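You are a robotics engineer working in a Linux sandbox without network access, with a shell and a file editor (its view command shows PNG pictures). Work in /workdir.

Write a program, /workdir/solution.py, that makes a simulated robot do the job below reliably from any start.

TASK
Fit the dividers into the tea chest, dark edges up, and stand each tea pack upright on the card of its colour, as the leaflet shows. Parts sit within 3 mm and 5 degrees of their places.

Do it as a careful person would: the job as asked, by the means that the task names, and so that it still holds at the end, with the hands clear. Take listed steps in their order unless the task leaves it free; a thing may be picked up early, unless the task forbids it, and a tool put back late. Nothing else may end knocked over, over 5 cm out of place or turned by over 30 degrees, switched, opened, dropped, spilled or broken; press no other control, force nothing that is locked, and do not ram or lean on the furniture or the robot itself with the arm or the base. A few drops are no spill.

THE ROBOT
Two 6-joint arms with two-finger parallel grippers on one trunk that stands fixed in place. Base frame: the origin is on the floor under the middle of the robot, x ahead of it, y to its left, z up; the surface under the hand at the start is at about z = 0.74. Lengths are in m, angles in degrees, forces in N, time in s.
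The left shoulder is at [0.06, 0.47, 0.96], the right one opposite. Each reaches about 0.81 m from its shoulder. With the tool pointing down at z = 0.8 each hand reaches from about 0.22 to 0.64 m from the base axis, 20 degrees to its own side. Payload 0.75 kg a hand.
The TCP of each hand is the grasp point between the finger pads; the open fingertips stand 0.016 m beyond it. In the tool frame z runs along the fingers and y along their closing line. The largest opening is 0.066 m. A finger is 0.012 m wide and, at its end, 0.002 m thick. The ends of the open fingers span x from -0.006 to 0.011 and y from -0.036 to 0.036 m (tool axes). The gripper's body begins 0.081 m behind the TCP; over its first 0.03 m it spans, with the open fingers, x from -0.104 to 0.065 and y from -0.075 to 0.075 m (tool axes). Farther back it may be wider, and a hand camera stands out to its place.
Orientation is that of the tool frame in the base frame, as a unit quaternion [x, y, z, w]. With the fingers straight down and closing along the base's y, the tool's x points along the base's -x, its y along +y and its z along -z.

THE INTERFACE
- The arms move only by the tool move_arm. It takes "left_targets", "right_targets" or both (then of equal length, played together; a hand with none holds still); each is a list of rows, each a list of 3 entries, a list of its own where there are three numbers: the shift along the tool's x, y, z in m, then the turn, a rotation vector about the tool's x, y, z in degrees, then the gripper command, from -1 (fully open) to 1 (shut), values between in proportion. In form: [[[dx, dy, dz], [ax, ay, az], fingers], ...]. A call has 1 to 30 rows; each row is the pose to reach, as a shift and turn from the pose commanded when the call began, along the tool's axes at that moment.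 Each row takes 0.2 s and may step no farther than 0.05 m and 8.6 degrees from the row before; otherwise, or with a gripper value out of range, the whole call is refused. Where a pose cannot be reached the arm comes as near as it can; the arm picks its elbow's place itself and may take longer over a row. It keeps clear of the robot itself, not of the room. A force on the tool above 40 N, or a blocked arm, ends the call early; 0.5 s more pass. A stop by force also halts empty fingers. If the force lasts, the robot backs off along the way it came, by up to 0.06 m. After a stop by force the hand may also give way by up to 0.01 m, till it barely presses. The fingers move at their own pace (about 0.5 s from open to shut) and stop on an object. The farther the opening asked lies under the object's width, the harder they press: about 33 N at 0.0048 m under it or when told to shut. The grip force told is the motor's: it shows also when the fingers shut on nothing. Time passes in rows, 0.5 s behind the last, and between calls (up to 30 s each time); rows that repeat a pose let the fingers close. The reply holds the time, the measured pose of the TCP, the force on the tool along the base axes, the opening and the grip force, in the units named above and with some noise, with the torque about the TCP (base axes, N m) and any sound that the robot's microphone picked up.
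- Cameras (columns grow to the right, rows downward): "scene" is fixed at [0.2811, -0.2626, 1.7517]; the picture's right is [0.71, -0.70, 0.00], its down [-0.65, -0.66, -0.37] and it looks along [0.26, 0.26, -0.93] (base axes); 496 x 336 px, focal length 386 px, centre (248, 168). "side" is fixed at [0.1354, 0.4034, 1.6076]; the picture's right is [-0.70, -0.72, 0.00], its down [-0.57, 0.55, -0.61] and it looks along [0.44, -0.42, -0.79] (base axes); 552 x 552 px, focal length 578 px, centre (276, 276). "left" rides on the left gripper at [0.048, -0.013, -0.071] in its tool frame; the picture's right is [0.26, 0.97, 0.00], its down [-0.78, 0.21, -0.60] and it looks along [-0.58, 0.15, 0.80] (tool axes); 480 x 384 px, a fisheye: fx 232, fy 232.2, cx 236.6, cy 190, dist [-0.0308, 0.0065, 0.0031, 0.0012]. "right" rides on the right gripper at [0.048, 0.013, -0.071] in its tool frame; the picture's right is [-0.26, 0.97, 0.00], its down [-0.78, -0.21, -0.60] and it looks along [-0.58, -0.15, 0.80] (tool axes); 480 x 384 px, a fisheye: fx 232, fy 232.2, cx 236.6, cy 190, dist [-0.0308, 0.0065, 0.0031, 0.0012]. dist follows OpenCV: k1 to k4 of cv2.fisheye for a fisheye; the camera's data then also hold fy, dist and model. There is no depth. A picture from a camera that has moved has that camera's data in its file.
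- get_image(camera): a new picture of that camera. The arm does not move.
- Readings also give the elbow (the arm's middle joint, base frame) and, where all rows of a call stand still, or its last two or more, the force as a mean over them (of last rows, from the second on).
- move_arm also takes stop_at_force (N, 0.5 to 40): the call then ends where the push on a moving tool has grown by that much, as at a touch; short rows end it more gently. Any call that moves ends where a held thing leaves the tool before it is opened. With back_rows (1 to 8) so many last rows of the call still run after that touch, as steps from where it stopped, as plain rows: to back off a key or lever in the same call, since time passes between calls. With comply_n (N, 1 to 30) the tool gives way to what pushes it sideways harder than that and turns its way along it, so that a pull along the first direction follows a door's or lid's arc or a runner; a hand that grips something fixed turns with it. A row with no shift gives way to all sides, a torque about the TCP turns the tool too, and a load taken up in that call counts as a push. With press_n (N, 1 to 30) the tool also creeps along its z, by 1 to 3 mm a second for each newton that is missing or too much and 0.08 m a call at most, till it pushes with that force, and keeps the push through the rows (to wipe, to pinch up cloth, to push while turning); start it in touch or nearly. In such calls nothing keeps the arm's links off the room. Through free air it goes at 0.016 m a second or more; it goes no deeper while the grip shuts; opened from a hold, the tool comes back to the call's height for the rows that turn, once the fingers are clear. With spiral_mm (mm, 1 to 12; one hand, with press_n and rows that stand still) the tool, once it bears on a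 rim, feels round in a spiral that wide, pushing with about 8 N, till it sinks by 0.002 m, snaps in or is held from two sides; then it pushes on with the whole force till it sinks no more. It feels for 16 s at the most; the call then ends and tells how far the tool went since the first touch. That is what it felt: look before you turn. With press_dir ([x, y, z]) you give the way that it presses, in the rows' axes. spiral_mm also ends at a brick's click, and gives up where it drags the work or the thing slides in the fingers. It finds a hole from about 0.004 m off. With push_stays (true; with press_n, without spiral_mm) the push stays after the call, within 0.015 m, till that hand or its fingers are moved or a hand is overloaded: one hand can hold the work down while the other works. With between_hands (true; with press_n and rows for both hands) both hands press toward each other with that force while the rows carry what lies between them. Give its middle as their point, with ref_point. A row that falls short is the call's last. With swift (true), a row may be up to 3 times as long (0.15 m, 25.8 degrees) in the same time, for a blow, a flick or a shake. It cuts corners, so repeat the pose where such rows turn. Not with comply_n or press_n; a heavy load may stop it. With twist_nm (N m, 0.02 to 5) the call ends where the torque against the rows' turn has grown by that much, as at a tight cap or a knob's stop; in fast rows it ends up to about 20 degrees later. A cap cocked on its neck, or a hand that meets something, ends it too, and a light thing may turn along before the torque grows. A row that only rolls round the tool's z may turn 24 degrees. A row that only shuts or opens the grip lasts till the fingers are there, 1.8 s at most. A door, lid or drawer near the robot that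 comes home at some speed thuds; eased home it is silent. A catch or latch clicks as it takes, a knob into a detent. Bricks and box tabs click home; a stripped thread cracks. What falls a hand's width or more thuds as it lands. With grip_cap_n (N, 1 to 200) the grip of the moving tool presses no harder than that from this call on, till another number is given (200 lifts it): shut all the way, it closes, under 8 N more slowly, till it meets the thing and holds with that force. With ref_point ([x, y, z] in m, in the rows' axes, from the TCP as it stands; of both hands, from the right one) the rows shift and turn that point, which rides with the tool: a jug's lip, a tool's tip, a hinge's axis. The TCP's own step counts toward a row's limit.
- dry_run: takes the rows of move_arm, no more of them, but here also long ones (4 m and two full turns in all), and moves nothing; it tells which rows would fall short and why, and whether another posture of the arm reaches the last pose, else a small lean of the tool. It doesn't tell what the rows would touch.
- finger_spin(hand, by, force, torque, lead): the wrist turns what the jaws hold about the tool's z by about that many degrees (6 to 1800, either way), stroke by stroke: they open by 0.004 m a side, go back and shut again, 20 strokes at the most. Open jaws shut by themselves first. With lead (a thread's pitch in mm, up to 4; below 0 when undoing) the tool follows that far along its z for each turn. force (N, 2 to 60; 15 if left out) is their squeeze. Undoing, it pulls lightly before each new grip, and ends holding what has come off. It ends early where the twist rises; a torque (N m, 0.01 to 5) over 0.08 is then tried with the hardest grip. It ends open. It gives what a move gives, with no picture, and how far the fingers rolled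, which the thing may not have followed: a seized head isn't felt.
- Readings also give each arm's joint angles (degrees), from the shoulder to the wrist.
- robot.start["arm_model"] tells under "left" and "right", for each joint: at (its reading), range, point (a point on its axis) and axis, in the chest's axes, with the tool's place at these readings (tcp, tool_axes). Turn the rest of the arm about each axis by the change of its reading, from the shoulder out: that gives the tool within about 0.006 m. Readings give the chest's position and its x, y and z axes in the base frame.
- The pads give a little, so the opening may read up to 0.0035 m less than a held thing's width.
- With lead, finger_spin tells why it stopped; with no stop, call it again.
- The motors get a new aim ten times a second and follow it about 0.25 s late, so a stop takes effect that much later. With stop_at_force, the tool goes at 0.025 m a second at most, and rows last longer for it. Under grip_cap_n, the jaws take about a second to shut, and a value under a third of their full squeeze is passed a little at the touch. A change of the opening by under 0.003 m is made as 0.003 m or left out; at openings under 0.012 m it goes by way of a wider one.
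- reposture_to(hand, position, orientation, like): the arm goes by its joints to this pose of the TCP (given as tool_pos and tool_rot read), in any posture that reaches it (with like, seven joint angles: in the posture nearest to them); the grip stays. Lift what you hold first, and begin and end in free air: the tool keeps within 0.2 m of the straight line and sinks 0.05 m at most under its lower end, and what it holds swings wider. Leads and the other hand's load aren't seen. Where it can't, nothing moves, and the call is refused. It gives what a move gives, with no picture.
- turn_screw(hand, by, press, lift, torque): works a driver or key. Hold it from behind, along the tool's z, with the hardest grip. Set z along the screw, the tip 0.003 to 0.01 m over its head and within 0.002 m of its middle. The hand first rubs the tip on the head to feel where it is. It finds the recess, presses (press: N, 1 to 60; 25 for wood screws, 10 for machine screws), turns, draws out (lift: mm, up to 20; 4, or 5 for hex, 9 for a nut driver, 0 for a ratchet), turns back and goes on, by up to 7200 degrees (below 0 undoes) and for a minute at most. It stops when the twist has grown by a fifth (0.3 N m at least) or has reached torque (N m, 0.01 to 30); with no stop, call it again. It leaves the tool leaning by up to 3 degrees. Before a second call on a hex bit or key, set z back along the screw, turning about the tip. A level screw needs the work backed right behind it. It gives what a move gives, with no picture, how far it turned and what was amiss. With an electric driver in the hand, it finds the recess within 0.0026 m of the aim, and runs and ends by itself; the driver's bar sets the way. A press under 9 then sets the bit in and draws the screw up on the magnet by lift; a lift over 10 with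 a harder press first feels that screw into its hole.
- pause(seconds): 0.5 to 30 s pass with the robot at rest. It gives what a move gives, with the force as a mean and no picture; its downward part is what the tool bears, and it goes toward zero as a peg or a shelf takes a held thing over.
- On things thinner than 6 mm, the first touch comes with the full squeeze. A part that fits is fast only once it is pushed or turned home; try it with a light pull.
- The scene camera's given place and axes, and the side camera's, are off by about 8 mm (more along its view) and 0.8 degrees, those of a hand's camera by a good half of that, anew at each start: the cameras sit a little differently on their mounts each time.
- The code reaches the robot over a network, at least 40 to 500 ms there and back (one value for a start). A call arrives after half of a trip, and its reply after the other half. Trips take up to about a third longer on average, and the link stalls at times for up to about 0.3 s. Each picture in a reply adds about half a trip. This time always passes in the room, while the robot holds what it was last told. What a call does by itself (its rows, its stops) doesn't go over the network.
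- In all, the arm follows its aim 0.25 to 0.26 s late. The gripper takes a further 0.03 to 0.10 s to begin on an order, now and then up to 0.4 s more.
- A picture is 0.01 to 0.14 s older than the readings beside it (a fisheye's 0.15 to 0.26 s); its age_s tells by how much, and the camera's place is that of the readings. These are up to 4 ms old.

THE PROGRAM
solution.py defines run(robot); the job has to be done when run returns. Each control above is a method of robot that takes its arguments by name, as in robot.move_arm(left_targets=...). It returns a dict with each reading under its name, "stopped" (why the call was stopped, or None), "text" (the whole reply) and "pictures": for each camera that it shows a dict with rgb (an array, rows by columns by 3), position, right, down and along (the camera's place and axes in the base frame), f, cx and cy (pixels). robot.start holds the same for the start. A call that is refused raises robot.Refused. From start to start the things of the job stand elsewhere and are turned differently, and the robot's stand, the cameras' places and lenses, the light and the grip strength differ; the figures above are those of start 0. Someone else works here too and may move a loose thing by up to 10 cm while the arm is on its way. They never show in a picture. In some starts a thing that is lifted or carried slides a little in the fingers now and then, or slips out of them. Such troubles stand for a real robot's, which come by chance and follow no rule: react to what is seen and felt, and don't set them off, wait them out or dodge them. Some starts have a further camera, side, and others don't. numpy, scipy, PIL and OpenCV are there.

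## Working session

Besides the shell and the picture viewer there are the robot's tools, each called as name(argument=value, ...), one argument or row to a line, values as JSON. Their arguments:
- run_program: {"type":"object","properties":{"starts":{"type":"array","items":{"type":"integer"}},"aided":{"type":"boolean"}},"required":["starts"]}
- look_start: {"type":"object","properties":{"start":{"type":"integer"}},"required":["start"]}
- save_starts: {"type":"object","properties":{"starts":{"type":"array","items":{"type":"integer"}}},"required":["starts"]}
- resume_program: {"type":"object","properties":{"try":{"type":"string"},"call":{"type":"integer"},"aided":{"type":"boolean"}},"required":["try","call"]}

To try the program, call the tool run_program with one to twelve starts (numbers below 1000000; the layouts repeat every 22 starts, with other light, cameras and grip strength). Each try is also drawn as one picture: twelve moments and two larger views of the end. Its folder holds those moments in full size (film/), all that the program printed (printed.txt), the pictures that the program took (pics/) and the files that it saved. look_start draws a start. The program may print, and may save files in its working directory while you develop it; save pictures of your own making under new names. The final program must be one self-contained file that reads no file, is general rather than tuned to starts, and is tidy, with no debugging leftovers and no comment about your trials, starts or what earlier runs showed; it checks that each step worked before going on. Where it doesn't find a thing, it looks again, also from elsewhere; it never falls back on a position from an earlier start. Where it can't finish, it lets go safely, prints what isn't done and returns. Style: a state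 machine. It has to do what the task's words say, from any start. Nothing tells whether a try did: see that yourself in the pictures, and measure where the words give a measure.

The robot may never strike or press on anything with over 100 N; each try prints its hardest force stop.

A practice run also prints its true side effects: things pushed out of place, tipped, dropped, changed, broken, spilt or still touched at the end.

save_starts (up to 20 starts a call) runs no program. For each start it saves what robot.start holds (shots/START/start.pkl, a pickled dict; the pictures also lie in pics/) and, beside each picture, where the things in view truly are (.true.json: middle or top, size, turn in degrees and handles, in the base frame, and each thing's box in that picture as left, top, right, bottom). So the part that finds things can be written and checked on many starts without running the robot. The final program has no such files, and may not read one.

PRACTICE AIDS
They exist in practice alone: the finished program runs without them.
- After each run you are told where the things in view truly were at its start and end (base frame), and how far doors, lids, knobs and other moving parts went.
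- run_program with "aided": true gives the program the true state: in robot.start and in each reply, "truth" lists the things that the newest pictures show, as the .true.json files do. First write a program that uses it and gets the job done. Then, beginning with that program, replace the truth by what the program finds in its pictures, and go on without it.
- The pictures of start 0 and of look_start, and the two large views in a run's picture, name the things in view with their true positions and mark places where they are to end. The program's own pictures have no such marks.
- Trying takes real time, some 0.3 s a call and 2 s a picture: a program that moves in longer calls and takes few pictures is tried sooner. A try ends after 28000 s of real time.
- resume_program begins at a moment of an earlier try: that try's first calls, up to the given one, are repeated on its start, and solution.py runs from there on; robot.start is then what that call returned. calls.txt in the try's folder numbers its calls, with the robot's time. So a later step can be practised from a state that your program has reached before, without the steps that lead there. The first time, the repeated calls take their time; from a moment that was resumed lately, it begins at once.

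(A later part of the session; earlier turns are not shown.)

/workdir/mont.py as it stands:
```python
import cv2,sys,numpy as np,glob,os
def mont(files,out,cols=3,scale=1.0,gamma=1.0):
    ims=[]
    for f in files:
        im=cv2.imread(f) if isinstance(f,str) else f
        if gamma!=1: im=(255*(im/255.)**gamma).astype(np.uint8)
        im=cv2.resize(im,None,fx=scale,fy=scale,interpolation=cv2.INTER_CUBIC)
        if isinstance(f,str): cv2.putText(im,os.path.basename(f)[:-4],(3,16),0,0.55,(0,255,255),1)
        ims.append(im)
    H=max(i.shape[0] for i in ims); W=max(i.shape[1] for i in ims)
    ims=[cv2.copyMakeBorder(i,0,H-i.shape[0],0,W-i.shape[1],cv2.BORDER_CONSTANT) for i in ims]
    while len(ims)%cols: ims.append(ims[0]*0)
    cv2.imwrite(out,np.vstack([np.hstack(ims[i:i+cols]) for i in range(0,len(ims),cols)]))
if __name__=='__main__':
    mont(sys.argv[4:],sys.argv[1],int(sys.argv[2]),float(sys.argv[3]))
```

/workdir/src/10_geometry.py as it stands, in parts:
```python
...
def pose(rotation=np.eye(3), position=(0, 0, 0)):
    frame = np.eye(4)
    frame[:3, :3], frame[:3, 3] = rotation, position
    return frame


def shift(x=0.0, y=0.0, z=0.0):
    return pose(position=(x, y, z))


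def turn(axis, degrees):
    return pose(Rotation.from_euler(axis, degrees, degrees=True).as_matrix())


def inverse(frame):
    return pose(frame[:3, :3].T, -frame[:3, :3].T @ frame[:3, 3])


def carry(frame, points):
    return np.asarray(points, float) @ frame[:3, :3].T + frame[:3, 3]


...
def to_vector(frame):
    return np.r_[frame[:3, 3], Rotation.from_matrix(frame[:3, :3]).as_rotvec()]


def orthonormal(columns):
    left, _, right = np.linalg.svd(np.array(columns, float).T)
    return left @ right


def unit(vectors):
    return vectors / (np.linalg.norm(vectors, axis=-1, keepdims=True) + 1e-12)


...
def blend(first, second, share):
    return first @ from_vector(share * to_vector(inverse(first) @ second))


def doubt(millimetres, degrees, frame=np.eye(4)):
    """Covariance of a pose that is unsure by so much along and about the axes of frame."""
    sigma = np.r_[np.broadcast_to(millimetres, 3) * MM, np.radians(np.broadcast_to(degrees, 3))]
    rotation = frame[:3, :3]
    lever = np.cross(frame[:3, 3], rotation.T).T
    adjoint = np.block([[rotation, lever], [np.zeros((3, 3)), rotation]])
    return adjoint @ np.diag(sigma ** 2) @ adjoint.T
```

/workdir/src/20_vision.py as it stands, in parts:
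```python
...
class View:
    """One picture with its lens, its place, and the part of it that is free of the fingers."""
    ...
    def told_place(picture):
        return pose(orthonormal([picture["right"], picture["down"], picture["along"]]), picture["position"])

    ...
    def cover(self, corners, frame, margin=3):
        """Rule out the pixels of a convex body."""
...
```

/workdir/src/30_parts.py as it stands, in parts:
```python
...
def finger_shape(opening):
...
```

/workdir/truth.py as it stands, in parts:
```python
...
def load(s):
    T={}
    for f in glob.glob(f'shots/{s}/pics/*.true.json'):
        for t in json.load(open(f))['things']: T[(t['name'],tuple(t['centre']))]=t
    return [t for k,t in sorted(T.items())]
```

View /workdir/v/m.png

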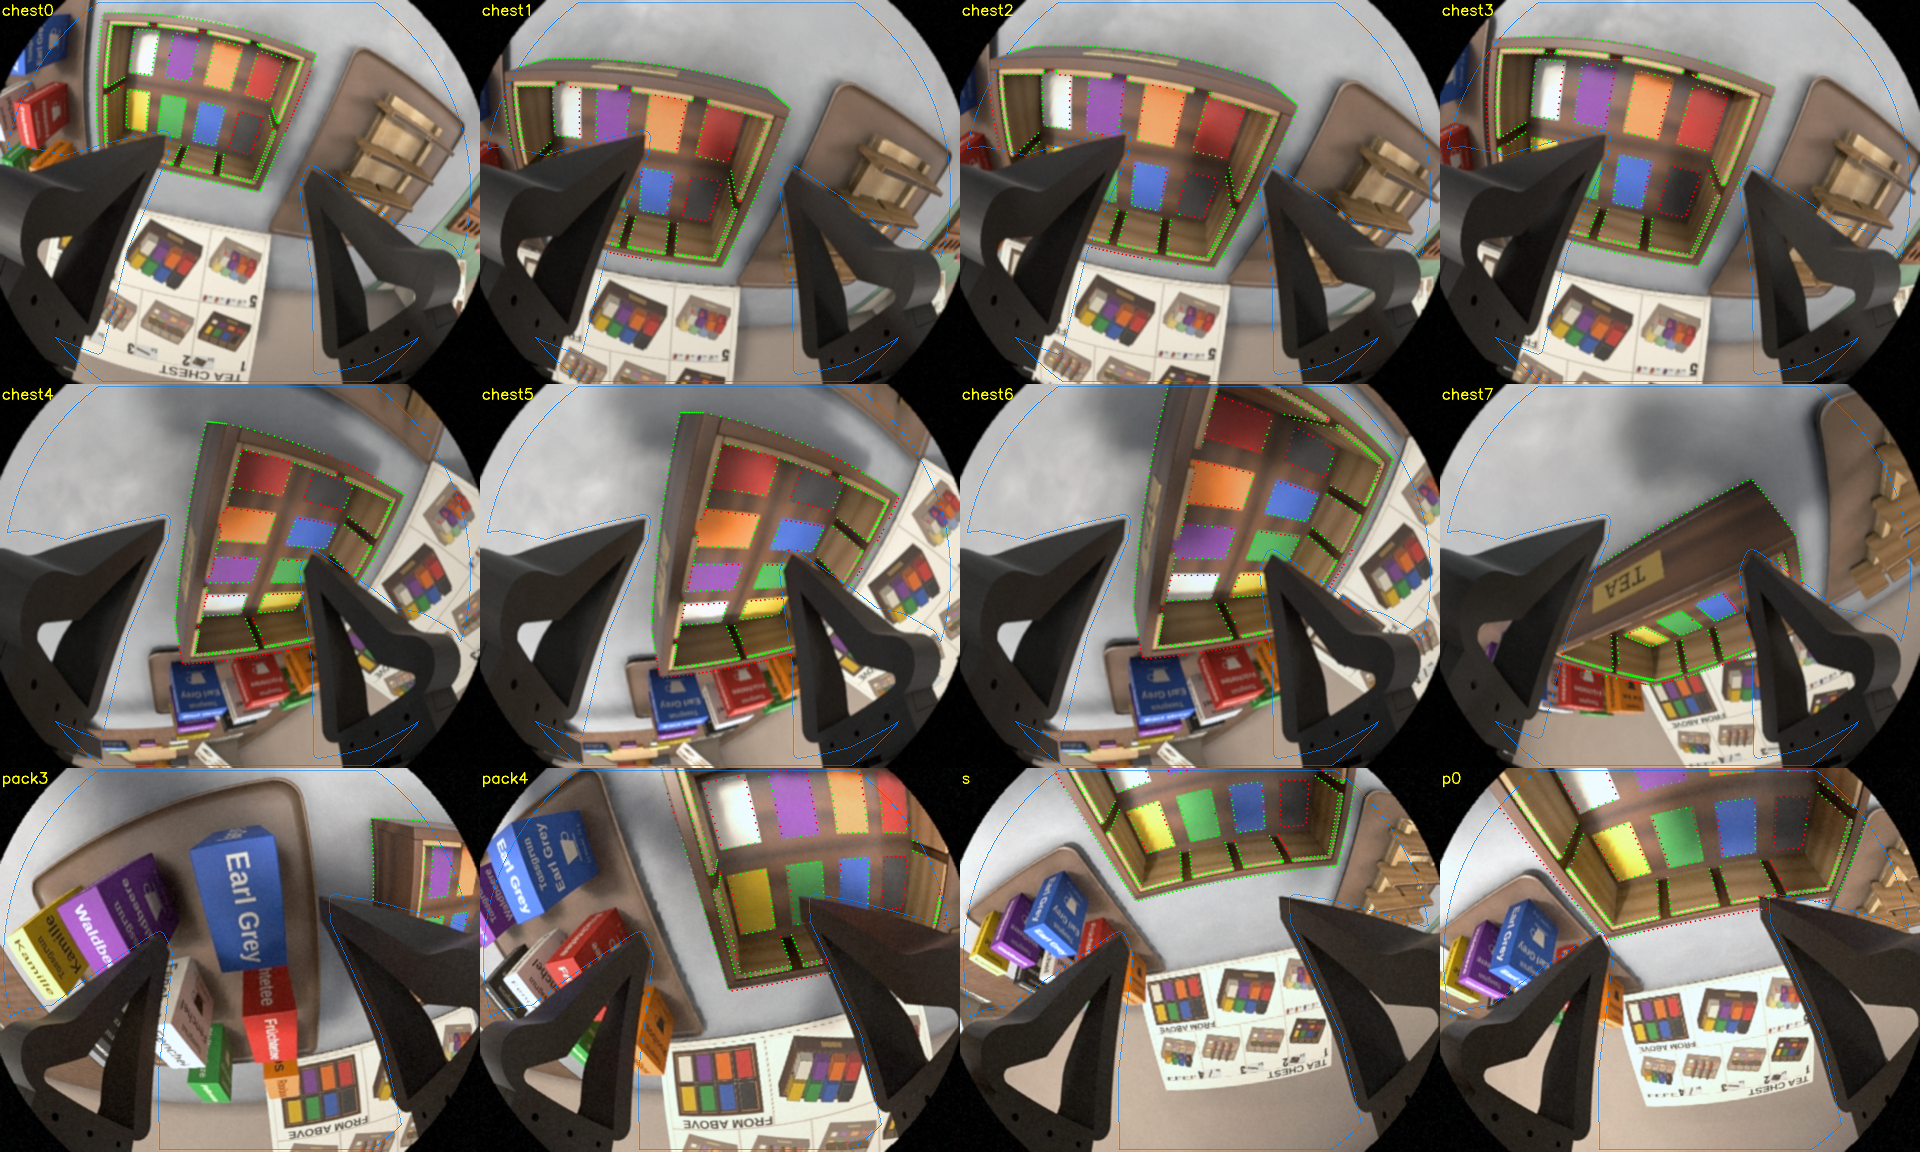

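```bash
cd /workdir && python3 - <<'E'
import pickle,numpy as np
L=pickle.load(open('runs/005_start1/log.pkl','rb'))
m=[e for e in L if e['kind']=='move']
print(m[8]['rep']['text']); print({k:v for k,v in m[8]['rep'].items() if k not in('text','truth')})
seen=set()
for r in('004_start1','005_start1','006_start11','006_start8'):
  for e in pickle.load(open(f'runs/{r}/log.pkl','rb')):
    if e['kind']=='move':
        for l in e['rep']['text'].split('\n'):
            k=l[:14]
            if k not in seen and not l.startswith(('left_','right_','time','chest')): seen.add(k); print('>>',l[:400])
st=pickle.load(open('shots/1/start.pkl','rb')); print(st['arm_model']['left'])
for s in range(0,22,2):
    st=pickle.load(open(f'shots/{s}/start.pkl','rb')); print(s,st['left_tool_pos'],st['left_tool_rot'],st['right_tool_pos'],st['right_tool_rot'],st['chest position'])
E
cat an2.py; sed -n 1,12p runs/006_start11/printed.txt | cut -c1-170
```

```text
time: 23.7
left_tool_pos: [0.3257, 0.3985, 0.994]
left_tool_rot: [0.005, 1.0, -0.003, -0.006]
left_ft_force: [0.7, 0.0, -0.9]
left_mean force: [0.02, 0.18, -1.55]
left_ft_torque: [-0.02, 0.0, 0.0]
left_width: 0.0661
left_grip_force: 0.1
left_joint angles: [14.7, -13.9, 0.0, 117.7, 0.6, 76.7, 13.9]
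left_elbow: [0.046, 0.474, 1.266]
right_tool_pos: [0.3301, -0.4474, 0.9977]
right_tool_rot: [-0.001, 1.0, 0.008, -0.004]
right_ft_force: [1.9, 1.1, -0.1]
right_mean force: [1.58, 0.46, 0.41]
right_ft_torque: [0.01, 0.04, -0.04]
right_width: 0.0661
right_grip_force: 0.0
right_joint angles: [4.1, -14.9, 0.0, 117.9, 0.9, 77.4, 3.8]
right_elbow: [0.0412, -0.471, 1.2651]
left joints allow a turn about the tool's z of: [190.0, -160.0]
chest position: [0.0, 0.0001, 0.9599]
chest axes: [[1.0, 0.0, 0.0], [0.0, 1.0, 0.0], [0.0, 0.0, 1.0]]
{'stopped': None, 'time': 23.7, 'left_tool_pos': [0.3257, 0.3985, 0.994], 'left_tool_rot': [0.005, 1.0, -0.003, -0.006], 'left_ft_force': [0.7, 0.0, -0.9], 'left_mean force': [0.02, 0.18, -1.55], 'left_ft_torque': [-0.02, 0.0, 0.0], 'left_width': 0.0661, 'left_grip_force': 0.1, 'left_joint angles': [14.7, -13.9, 0.0, 117.7, 0.6, 76.7, 13.9], 'left_elbow': [0.046, 0.474, 1.266], 'right_tool_pos': [0.3301, -0.4474, 0.9977], 'right_tool_rot': [-0.001, 1.0, 0.008, -0.004], 'right_ft_force': [1.9, 1.1, -0.1], 'right_mean force': [1.58, 0.46, 0.41], 'right_ft_torque': [0.01, 0.04, -0.04], 'right_width': 0.0661, 'right_grip_force': 0.0, 'right_joint angles': [4.1, -14.9, 0.0, 117.9, 0.9, 77.4, 3.8], 'right_elbow': [0.0412, -0.471, 1.2651], "left joints allow a turn about the tool's z of": [190.0, -160.0], 'chest position': [0.0, 0.0001, 0.9599], 'chest axes': [[1.0, 0.0, 0.0], [0.0, 1.0, 0.0], [0.0, 0.0, 1.0]], 'pictures': {}}
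>> right joints allow a turn about the tool's z of: [170.0, -170.0]
>> left hand out of reach, approached as far as the arm can: row 5 (row 5: the arm is stretched; short by 0.02 m and 0.0 degrees)
>> left joints allow a turn about the tool's z of: [210.0, -130.0]
>> right hand out of reach, approached as far as the arm can: row 5 (row 5: joint 2 at its end (1 is at the shoulder); short by 0.023 m and 0.0 degrees)
{'at': [43.5, 19.57, 0.0, 81.32, 0.06, 80.36, 43.25], 'range': [[-175.0, 175.0], [-104.0, 70.0], [0.0, 0.0], [2.0, 178.0], [-175.0, 175.0], [-105.0, 126.0], [-175.0, 175.0]], 'point': [[0.06, 0.47, -0.048], [0.06, 0.47, 0.0], [0.06, 0.47, 0.0], [0.1736, 0.3622, 0.2627], [0.316, 0.227, 0.225], [0.3873, 0.1594, 0.2061], [0.3855, 0.1609, 0.1014]], 'axis': [[0.0, 0.0, -1.0], [0.6884, 0.7253, 0.0], [0.0, 0.0, 0.0], [0.6884, 0.7253, 0.0], [-0.7123, 0.676, 0.1888], [0.6883, 0.7255, -0.001], [0.0164, -0.0142, 0.9998]], 'slides': [False, False, False, False, False, False, False], 'tcp': [0.3841, 0.1622, 0.0064], 'tool_axes': [[-0.9999, 0.0034, 0.0157], [0.0036, 0.9999, 0.0141], [-0.0156, 0.0142, -0.9998]]}
0 [0.3717, 0.1908, 0.9994] [0.0, 1.0, 0.006, -0.008] [0.3146, -0.1615, 1.0836] [-0.002, 1.0, -0.009, -0.006] [0.0, 0.0001, 0.9599]
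2 [0.274, 0.0946, 1.0552] [0.002, 1.0, 0.01, -0.005] [0.4106, -0.3022, 0.9969] [-0.002, 1.0, -0.004, -0.009] [0.0001, 0.0, 0.9599]
4 [0.3255, 0.1371, 0.9898] [0.001, 1.0, 0.009, -0.006] [0.3344, -0.7094, 1.0725] [0.003, 1.0, 0.009, -0.011] [-0.0002, 0.0, 0.96]
6 [0.3195, 0.1524, 1.03] [0.001, 1.0, 0.009, -0.007] [0.3292, -0.1272, 0.9956] [-0.003, 1.0, -0.009, -0.007] [0.0001, -0.0001, 0.96]
8 [0.3078, 0.1759, 1.0779] [0.001, 1.0, 0.008, -0.007] [0.3136, -0.1624, 1.051] [-0.003, 1.0, -0.009, -0.006] [0.0002, -0.0001, 0.9599]
10 [0.3053, 0.1799, 1.0806] [0.002, 1.0, 0.008, -0.007] [0.3383, -0.7021, 1.0061] [0.001, 1.0, 0.009, -0.01] [-0.0001, -0.0001, 0.9598]
12 [0.3341, 0.115, 0.9869] [0.002, 1.0, 0.009, -0.006] [0.3267, -0.1322, 0.9903] [-0.003, 1.0, -0.01, -0.007] [0.0, 0.0002, 0.9599]
14 [0.328, 0.1335, 1.0279] [0.002, 1.0, 0.01, -0.007] [0.3082, -0.7335, 0.9866] [0.001, 1.0, 0.009, -0.01] [-0.0002, 0.0001, 0.9599]
16 [0.3404, 0.0936, 1.0191] [0.003, 1.0, 0.01, -0.008] [0.3486, -0.2303, 1.0581] [-0.001, 1.0, -0.007, -0.008] [-0.0, 0.0002, 0.9598]
18 [0.3323, 0.1207, 1.0222] [0.002, 1.0, 0.01, -0.006] [0.3592, -0.2122, 1.006] [-0.002, 1.0, -0.007, -0.009] [-0.0, 0.0001, 0.9599]
20 [0.2735, 0.0967, 1.0814] [0.002, 1.0, 0.011, -0.005] [0.3067, -0.1759, 1.0868] [-0.001, 1.0, -0.008, -0.007] [-0.0001, -0.0, 0.9599]
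from vis import *
from mont import mont
ims=[]
for s,c in [(10,'scene'),(17,'scene'),(3,'side'),(2,'side'),(14,'scene'),(21,'scene')]:
    cam=loadpic(f'shots/{s}/pics/000_{c}.png')
    im=ortho(cam,inv(cam.T),0.74,(0.05,0.95),(-0.65,0.65),0.002)[:,:,::-1].copy()
    im=(255*(im/255.)**0.7).astype(np.uint8)
    for x in np.arange(0.1,0.95,0.1):
        r=int((0.95-x)/0.002); cv2.line(im,(0,r),(650,r),(0,255,255),1); cv2.putText(im,f'{x:.1f}',(2,r-2),0,0.4,(0,255,255))
    for y in np.arange(-0.6,0.65,0.2):
        r=int((0.65-y)/0.002); cv2.line(im,(r,0),(r,450),(0,255,255),1); cv2.putText(im,f'{y:.1f}',(r+2,12),0,0.4,(0,255,255))
    cv2.putText(im,f'{s} {c} {cam.T[:3,3].round(2)}',(200,440),0,0.5,(0,255,0))
    ims.append(im)
mont(ims,'v/m0.png',2)
 l t 1.9 cmd [300. 150. 950.] reach 0.443 err [ 4.5 -1.4  7. ] [-0.46 -0.34  0.11] [0.9, 0.0, 0.7] 0.0659 None
 l t 5.5 cmd [300.   0. 800.] reach 0.560 err [0.8 1.9 1.8] [0.06 0.13 0.42] [-1.8, 3.4, 0.0] 0.0659 None
w66 l t 7.1 cmd [300.   0. 800.] reach 0.560 err [0.8 1.9 1.8] [0.06 0.13 0.42] [-2.5, 3.8, 0.2] 0.0659 None
w50 l t 9.3 cmd [300.   0. 800.] reach 0.560 err [2.3 0.8 1.8] [ 0.06 -0.18  0.23] [0.2, 0.7, 0.5] 0.05 None
w35 l t 11.5 cmd [300.   0. 800.] reach 0.560 err [2.1 1.6 1.9] [ 0.46 -0.1   0.23] [-1.0, 2.8, 0.4] 0.0352 None
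w20 l t 13.7 cmd [300.   0. 800.] reach 0.560 err [1.9 0.7 1.8] [ 0.06 -0.18  0.23] [-0.9, 1.8, 0.8] 0.02 None
w8 l t 15.8 cmd [300.   0. 800.] reach 0.560 err [1.8 1.7 2.1] [ 0.55 -0.03  0.32] [-1.2, 3.7, 0.8] 0.0081 None
 l t 18.4 cmd [300.   0. 950.] reach 0.589 err [  1.1   2.4 -12.3] [1.61 0.56 0.13] [-1.0, 1.5, -1.1] 0.0655 None
 l t 22.8 cmd [ 250.  550. 1000.] reach 0.316 err [-5.7 -6.5 -6.6] [-1.49  0.46  0.11] [-0.1, -2.0, -1.5] 0.0655 None
 r t 27.6 cmd [ 300. -150.  950.] reach 0.443 err [ -1.6  -4.  -10.7] [-1.95 -0.34  0.23] [-1.9, -2.3, -0.7] 0.0659 None
 r t 31.2 cmd [300.   0. 800.] reach 0.560 err [  3.2  -9.6 -12.9] [-2.17 -0.39 -0.7 ] [-0.9, -3.9, 1.3] 0.0659 None
w66 r t 32.8 cmd [300.   0. 800.] reach 0.560 err [  3.2  -9.6 -12.9] [-2.17 -0.39 -0.7 ] [-1.5, -3.4, 0.4] 0.0659 None
```

```bash
cd /workdir && df -h . | tail -1 && cat > src/40_arm.py <<'E'


# ---------------------------------------------------------------- the arms

FULL_OPENING = 0.066
TIP = 16.0
DOWN = turn("y", 180)
JOINTS = [0, 1, 3, 4, 5, 6]


class Setback(Exception):
    """A step did not work out; the state machine decides how to go on."""


def leaning(degrees):
    """The tool pointing down, its wrist tipped toward the camera's side."""
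    return turn("y", -degrees) @ DOWN


class Linkage:
    """Forward and inverse kinematics of one arm."""

    def __init__(self, start, side):
        model, base = start["arm_model"][side], np.array(start["chest position"])
        self.zero = np.array(model["at"])[JOINTS]
        self.limits = np.array(model["range"])[JOINTS]
        self.points = np.array(model["point"])[JOINTS] + base
        self.axes = unit(np.array(model["axis"])[JOINTS])
        self.tool = pose(orthonormal(model["tool_axes"]), model["tcp"] + base)
        self.wrist = carry(inverse(self.tool), self.points[4])
        self.span = np.linalg.norm(self.points[[1, 4]] - self.points[2], axis=1).sum()

    def forward(self, angles):
        frame, points, axes = np.eye(4), [], []
        rotations = Rotation.from_rotvec(self.axes * (angles - self.zero)[:, None], degrees=True).as_matrix()
        for point, axis, rotation in zip(self.points, self.axes, rotations):
            points.append(carry(frame, point))
            axes.append(frame[:3, :3] @ axis)
            frame = frame @ pose(rotation, point - rotation @ point)
        frame = frame @ self.tool
        return frame, np.radians(np.hstack([np.cross(axes, frame[:3, 3] - points), axes])).T

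    def solve(self, target, angles):
        for _ in range(25):
            frame, jacobian = self.forward(angles)
            error = np.r_[target[:3, 3] - frame[:3, 3], to_vector(target @ inverse(frame))[3:]]
            if abs(error).max() < 1e-6:
                break
            step = np.linalg.solve(jacobian.T @ jacobian + 1e-9 * np.eye(6), jacobian.T @ error)
            angles = angles + step * min(1.0, 25.0 / abs(step).max())
        return angles

    def stretch(self, target):
        return np.linalg.norm(carry(target, self.wrist) - self.points[1]) / self.span

    def reaches(self, target, stretch=0.975):
        if self.stretch(target) > stretch:
            return False
        angles = self.solve(target, self.zero)
        margin = 100 * (1 - stretch)
        inside = (angles > self.limits[:, 0] + margin) & (angles < self.limits[:, 1] - margin)
        return inside.all() and gap(self.forward(angles)[0], target)[0] < MM


class Arm:
    """One arm with its gripper and camera.

    Each joint trails its command by a lag that depends on the way it last turned. The lags are
    learnt from the readings and added to the commands, so that the tool arrives where it is sent.
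    """

    def __init__(self, robot, side):
        self.robot, self.side = robot, side
        self.sign = 1 if side == "left" else -1
        self.linkage = Linkage(robot.start, side)
        self.angles = self.linkage.zero
        self.note(robot.start)
        self.command, self.opening = self.tool, FULL_OPENING
        self.lag = np.array([[0.3, 1.2, 0.3, 0.15, 0.2, 0.25], [-0.3, -0.3, -0.5, -0.15, -0.1, -0.25]])
        self.told_mount = inverse(self.tool) @ View.told_place(robot.start["pictures"][side])
        self.mount, self.balance = self.told_mount, None

    def note(self, reply):
        rotation = Rotation.from_quat(reply[f"{self.side}_tool_rot"]).as_matrix()
        self.tool = pose(rotation, reply[f"{self.side}_tool_pos"])
        self.angles = self.linkage.solve(self.tool, np.array(reply[f"{self.side}_joint angles"])[JOINTS])
        self.width = reply[f"{self.side}_width"]

    def send(self, commands, **options):
        """Play commanded poses; returns why the robot stopped early, if it did."""
        fingers = float(np.clip(1 - 2 * self.opening / FULL_OPENING, -1, 1))
        for first in range(0, len(commands), 30):
            batch = commands[first:first + 30]
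            steps = [to_vector(inverse(self.command) @ command) for command in batch]
            rows = [[step[:3].tolist(), np.degrees(step[3:]).tolist(), fingers] for step in steps]
            reply = self.robot.move_arm(**{f"{self.side}_targets": rows}, **options)
            self.note(reply)
            self.command = batch[-1]
            if reply["stopped"] or "out of reach" in reply["text"]:
                self.command = self.tool
                return reply["stopped"] or "out of reach"
        return None

    def move(self, *targets, pace=30.0, free=True):
        """Go through the targets in straight lines, at pace mm a row."""
        commands, start, angles, way = [self.command], self.tool, self.angles, np.zeros(6)
        for target in targets:
            distance, angle = gap(start, target)
            count = int(max(distance / MM / pace, angle / min(7.0, pace / 3))) + 1
            for share in np.arange(1, count + 1) / count:
                between = blend(start, target, share)
                following = self.linkage.solve(between, angles)
                way = np.sign(following - angles) * (abs(following - angles) * count > 0.025)
                angles = following
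                lag = self.lag.mean(0) + way * (self.lag[1] - self.lag[0]) / 2
                last, command = commands[-1], self.linkage.forward(angles - lag)[0]
                parts = int(max(np.divide(gap(last, command), (0.048, 8.3)))) + 1
                commands += [blend(last, command, part / parts) for part in range(1, parts + 1)]
            start = target
        stopped = self.send(commands[1:] + commands[-1:])
        if stopped:
            raise Setback(f"the {self.side} arm stopped: {stopped}")
        if free:
            for joint in np.flatnonzero(way):
                self.lag[int(way[joint] > 0), joint] += 0.85 * np.clip(self.angles[joint] - angles[joint], -1, 1)

    def settle(self, target, tolerance=1.0, points=((0, 0, 0),), tries=3):
        """Correct until the points of the tool frame are within tolerance mm of their target."""
        for _ in range(tries):
            if np.linalg.norm(carry(self.tool, points) - carry(target, points), axis=1).max() < tolerance * MM:
                return
            self.move(target)

    def grip(self, opening, force=None):
        self.opening = opening
        self.send([self.command] * 2, **({"grip_cap_n": force} if force else {}))

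    def reposture(self, target):
        """Go to a pose by the joints, which also makes the commanded pose known."""
        like = np.zeros(7)
        like[JOINTS] = self.linkage.solve(target, self.angles)
        self.note(self.robot.reposture_to(hand=self.side, position=target[:3, 3].tolist(), like=like.tolist(),
                                          orientation=Rotation.from_matrix(target[:3, :3]).as_quat().tolist()))
        self.command = target

    def picture(self):
        return self.robot.get_image(camera=self.side)["pictures"][self.side]

    def look(self):
        picture = self.picture()
        self.tool = View.told_place(picture) @ inverse(self.told_mount)
        self.angles = self.linkage.solve(self.tool, self.angles)
        view = View(picture, self.tool @ self.mount, self.balance)
        self.balance = view.balance
        for sign in (-1, 1):
            for part in FINGER_PARTS:
                view.cover((np.array(part) * MM + (0, self.width / 2, 0)) * (1, sign, 1), self.tool)
        return view

    def calibrate(self):
        """Find how the camera sits on its mount from the outline of the fingers."""
        frame, covariance, quality = np.eye(4), doubt((4, 4, 8), 0.45, self.told_mount), []
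        for opening in (0.035, 0.014, FULL_OPENING):
            self.grip(opening)
            view = View(self.picture(), self.told_mount, np.ones(3))
            fit = Fit(view, lambda eye: finger_shape(self.width), frame, covariance)
            frame, covariance = fit.frame, fit.covariance
            quality.append(fit.quality)
        self.mount = inverse(frame) @ self.told_mount
        return min(quality) > 0.7
E
cat > devtail.py <<'E'


# ---- development recorder
import pickle as _pickle, traceback as _tb
class _Rec:
    def __init__(s,r):
        s.r=r; s.start=r.start; s.Refused=r.Refused; s.log=[('start',{},s.slim(r.start))]
    def slim(s,rep):
        rep=dict(rep); rep['pictures']={k:{**d,'rgb':cv2.imencode('.png',d['rgb'])[1]} for k,d in rep.get('pictures',{}).items()}; return rep
    def __getattr__(s,name):
        def call(**kw):
            try: rep=getattr(s.r,name)(**kw)
            except s.r.Refused as e:
                s.log.append((name,kw,str(e))); raise
            s.log.append((name,kw,s.slim(rep))); return rep
        return call
_run=run
def run(robot):
    global REC
    REC=_Rec(robot); np.set_printoptions(suppress=True,linewidth=200,precision=2)
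    try: _run(REC)
    finally: _pickle.dump(REC.log,open('log.pkl','wb'))
E
cat > build.sh <<'E'
#!/bin/bash
# build.sh final | build.sh dev [mainfile]
cd /workdir
if [ "$1" = final ]; then cat src/[1-9]*.py > solution.py; else cat src/[1-8]*.py ${2:-src/9*.py} devtail.py > solution.py; fi
python3 -c "import ast;ast.parse(open('solution.py').read())" && wc -l solution.py
E
chmod +x build.sh
cat >> lib.py <<'E'
def loadlog(run):
    L=pickle.load(open(_g.glob(f'/workdir/runs/{run}/log.pkl')[0],'rb'))
    for n,kw,rep in L:
        if isinstance(rep,dict):
            for d in rep['pictures'].values(): d['rgb']=cv2.imdecode(d['rgb'],1)
    return L
E
cat > exp1.py <<'E'

def tp(T,n,z): t=T[n]; return shift(*t['centre'][:2],z)@turn('z',t['yaw']+90)
def run(robot):
    L,R=Arm(robot,'left'),Arm(robot,'right')
    for A in(L,R): A.park=shift(0.22,A.sign*0.62,1.0)@DOWN; A.reposture(A.park)
    T={t['name']:t for t in robot.get_image(camera='scene')['truth']}
    if 'side' in robot.start['pictures']: robot.get_image(camera='side')
    def visit(A,F,offs):
        for dx,dy,z,yaw,lean in offs:
            G=F@shift(dx,dy,z)@turn('z',yaw)@leaning(lean)
            while not A.linkage.reaches(G): G=shift(*(unit(A.linkage.points[1,:2]-G[:2,3])*0.01))@G
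            A.move(G); A.settle(G,0.5,tries=4); A.look()
    C=tp(T,'tea chest',0.8)
    for A in(L,R):
        A.move(shift(0.33,A.sign*0.25,0.92)@turn('z',-A.sign*60)@DOWN); A.calibrate()
        s=A.sign
        if s>0: visit(A,tp(T,'divider holder',0.796),[(-0.05,0,0.12,0,0),(-0.06,0.02,0.07,-90,5),(-0.09,0.02,0.04,-90,0),(-0.03,0.02,0.04,-90,10),(-0.05,0,0.1,-45,5)])
        else: visit(A,tp(T,'purple tea pack',0.826),[(0.04,0,0.14,0,0),(0,0,0.06,0,0),(0.09,0,0.06,0,15),(0.09,-0.08,0.05,0,15),(0.05,0.05,0.1,30,10)])
        visit(A,C,[(-0.04,s*0.05,0.13,-s*30,5),(-0.04,s*0.02,0.06,0,10),(-0.03,s*0.05,0.05,-s*80,10),(-0.05,s*0.05,0.13,-s*50,0)])
        A.move(A.park)
E
./build.sh dev exp1.py
```

```text
/dev/vda        252G  1.6G   80G   2% /
704 solution.py
```

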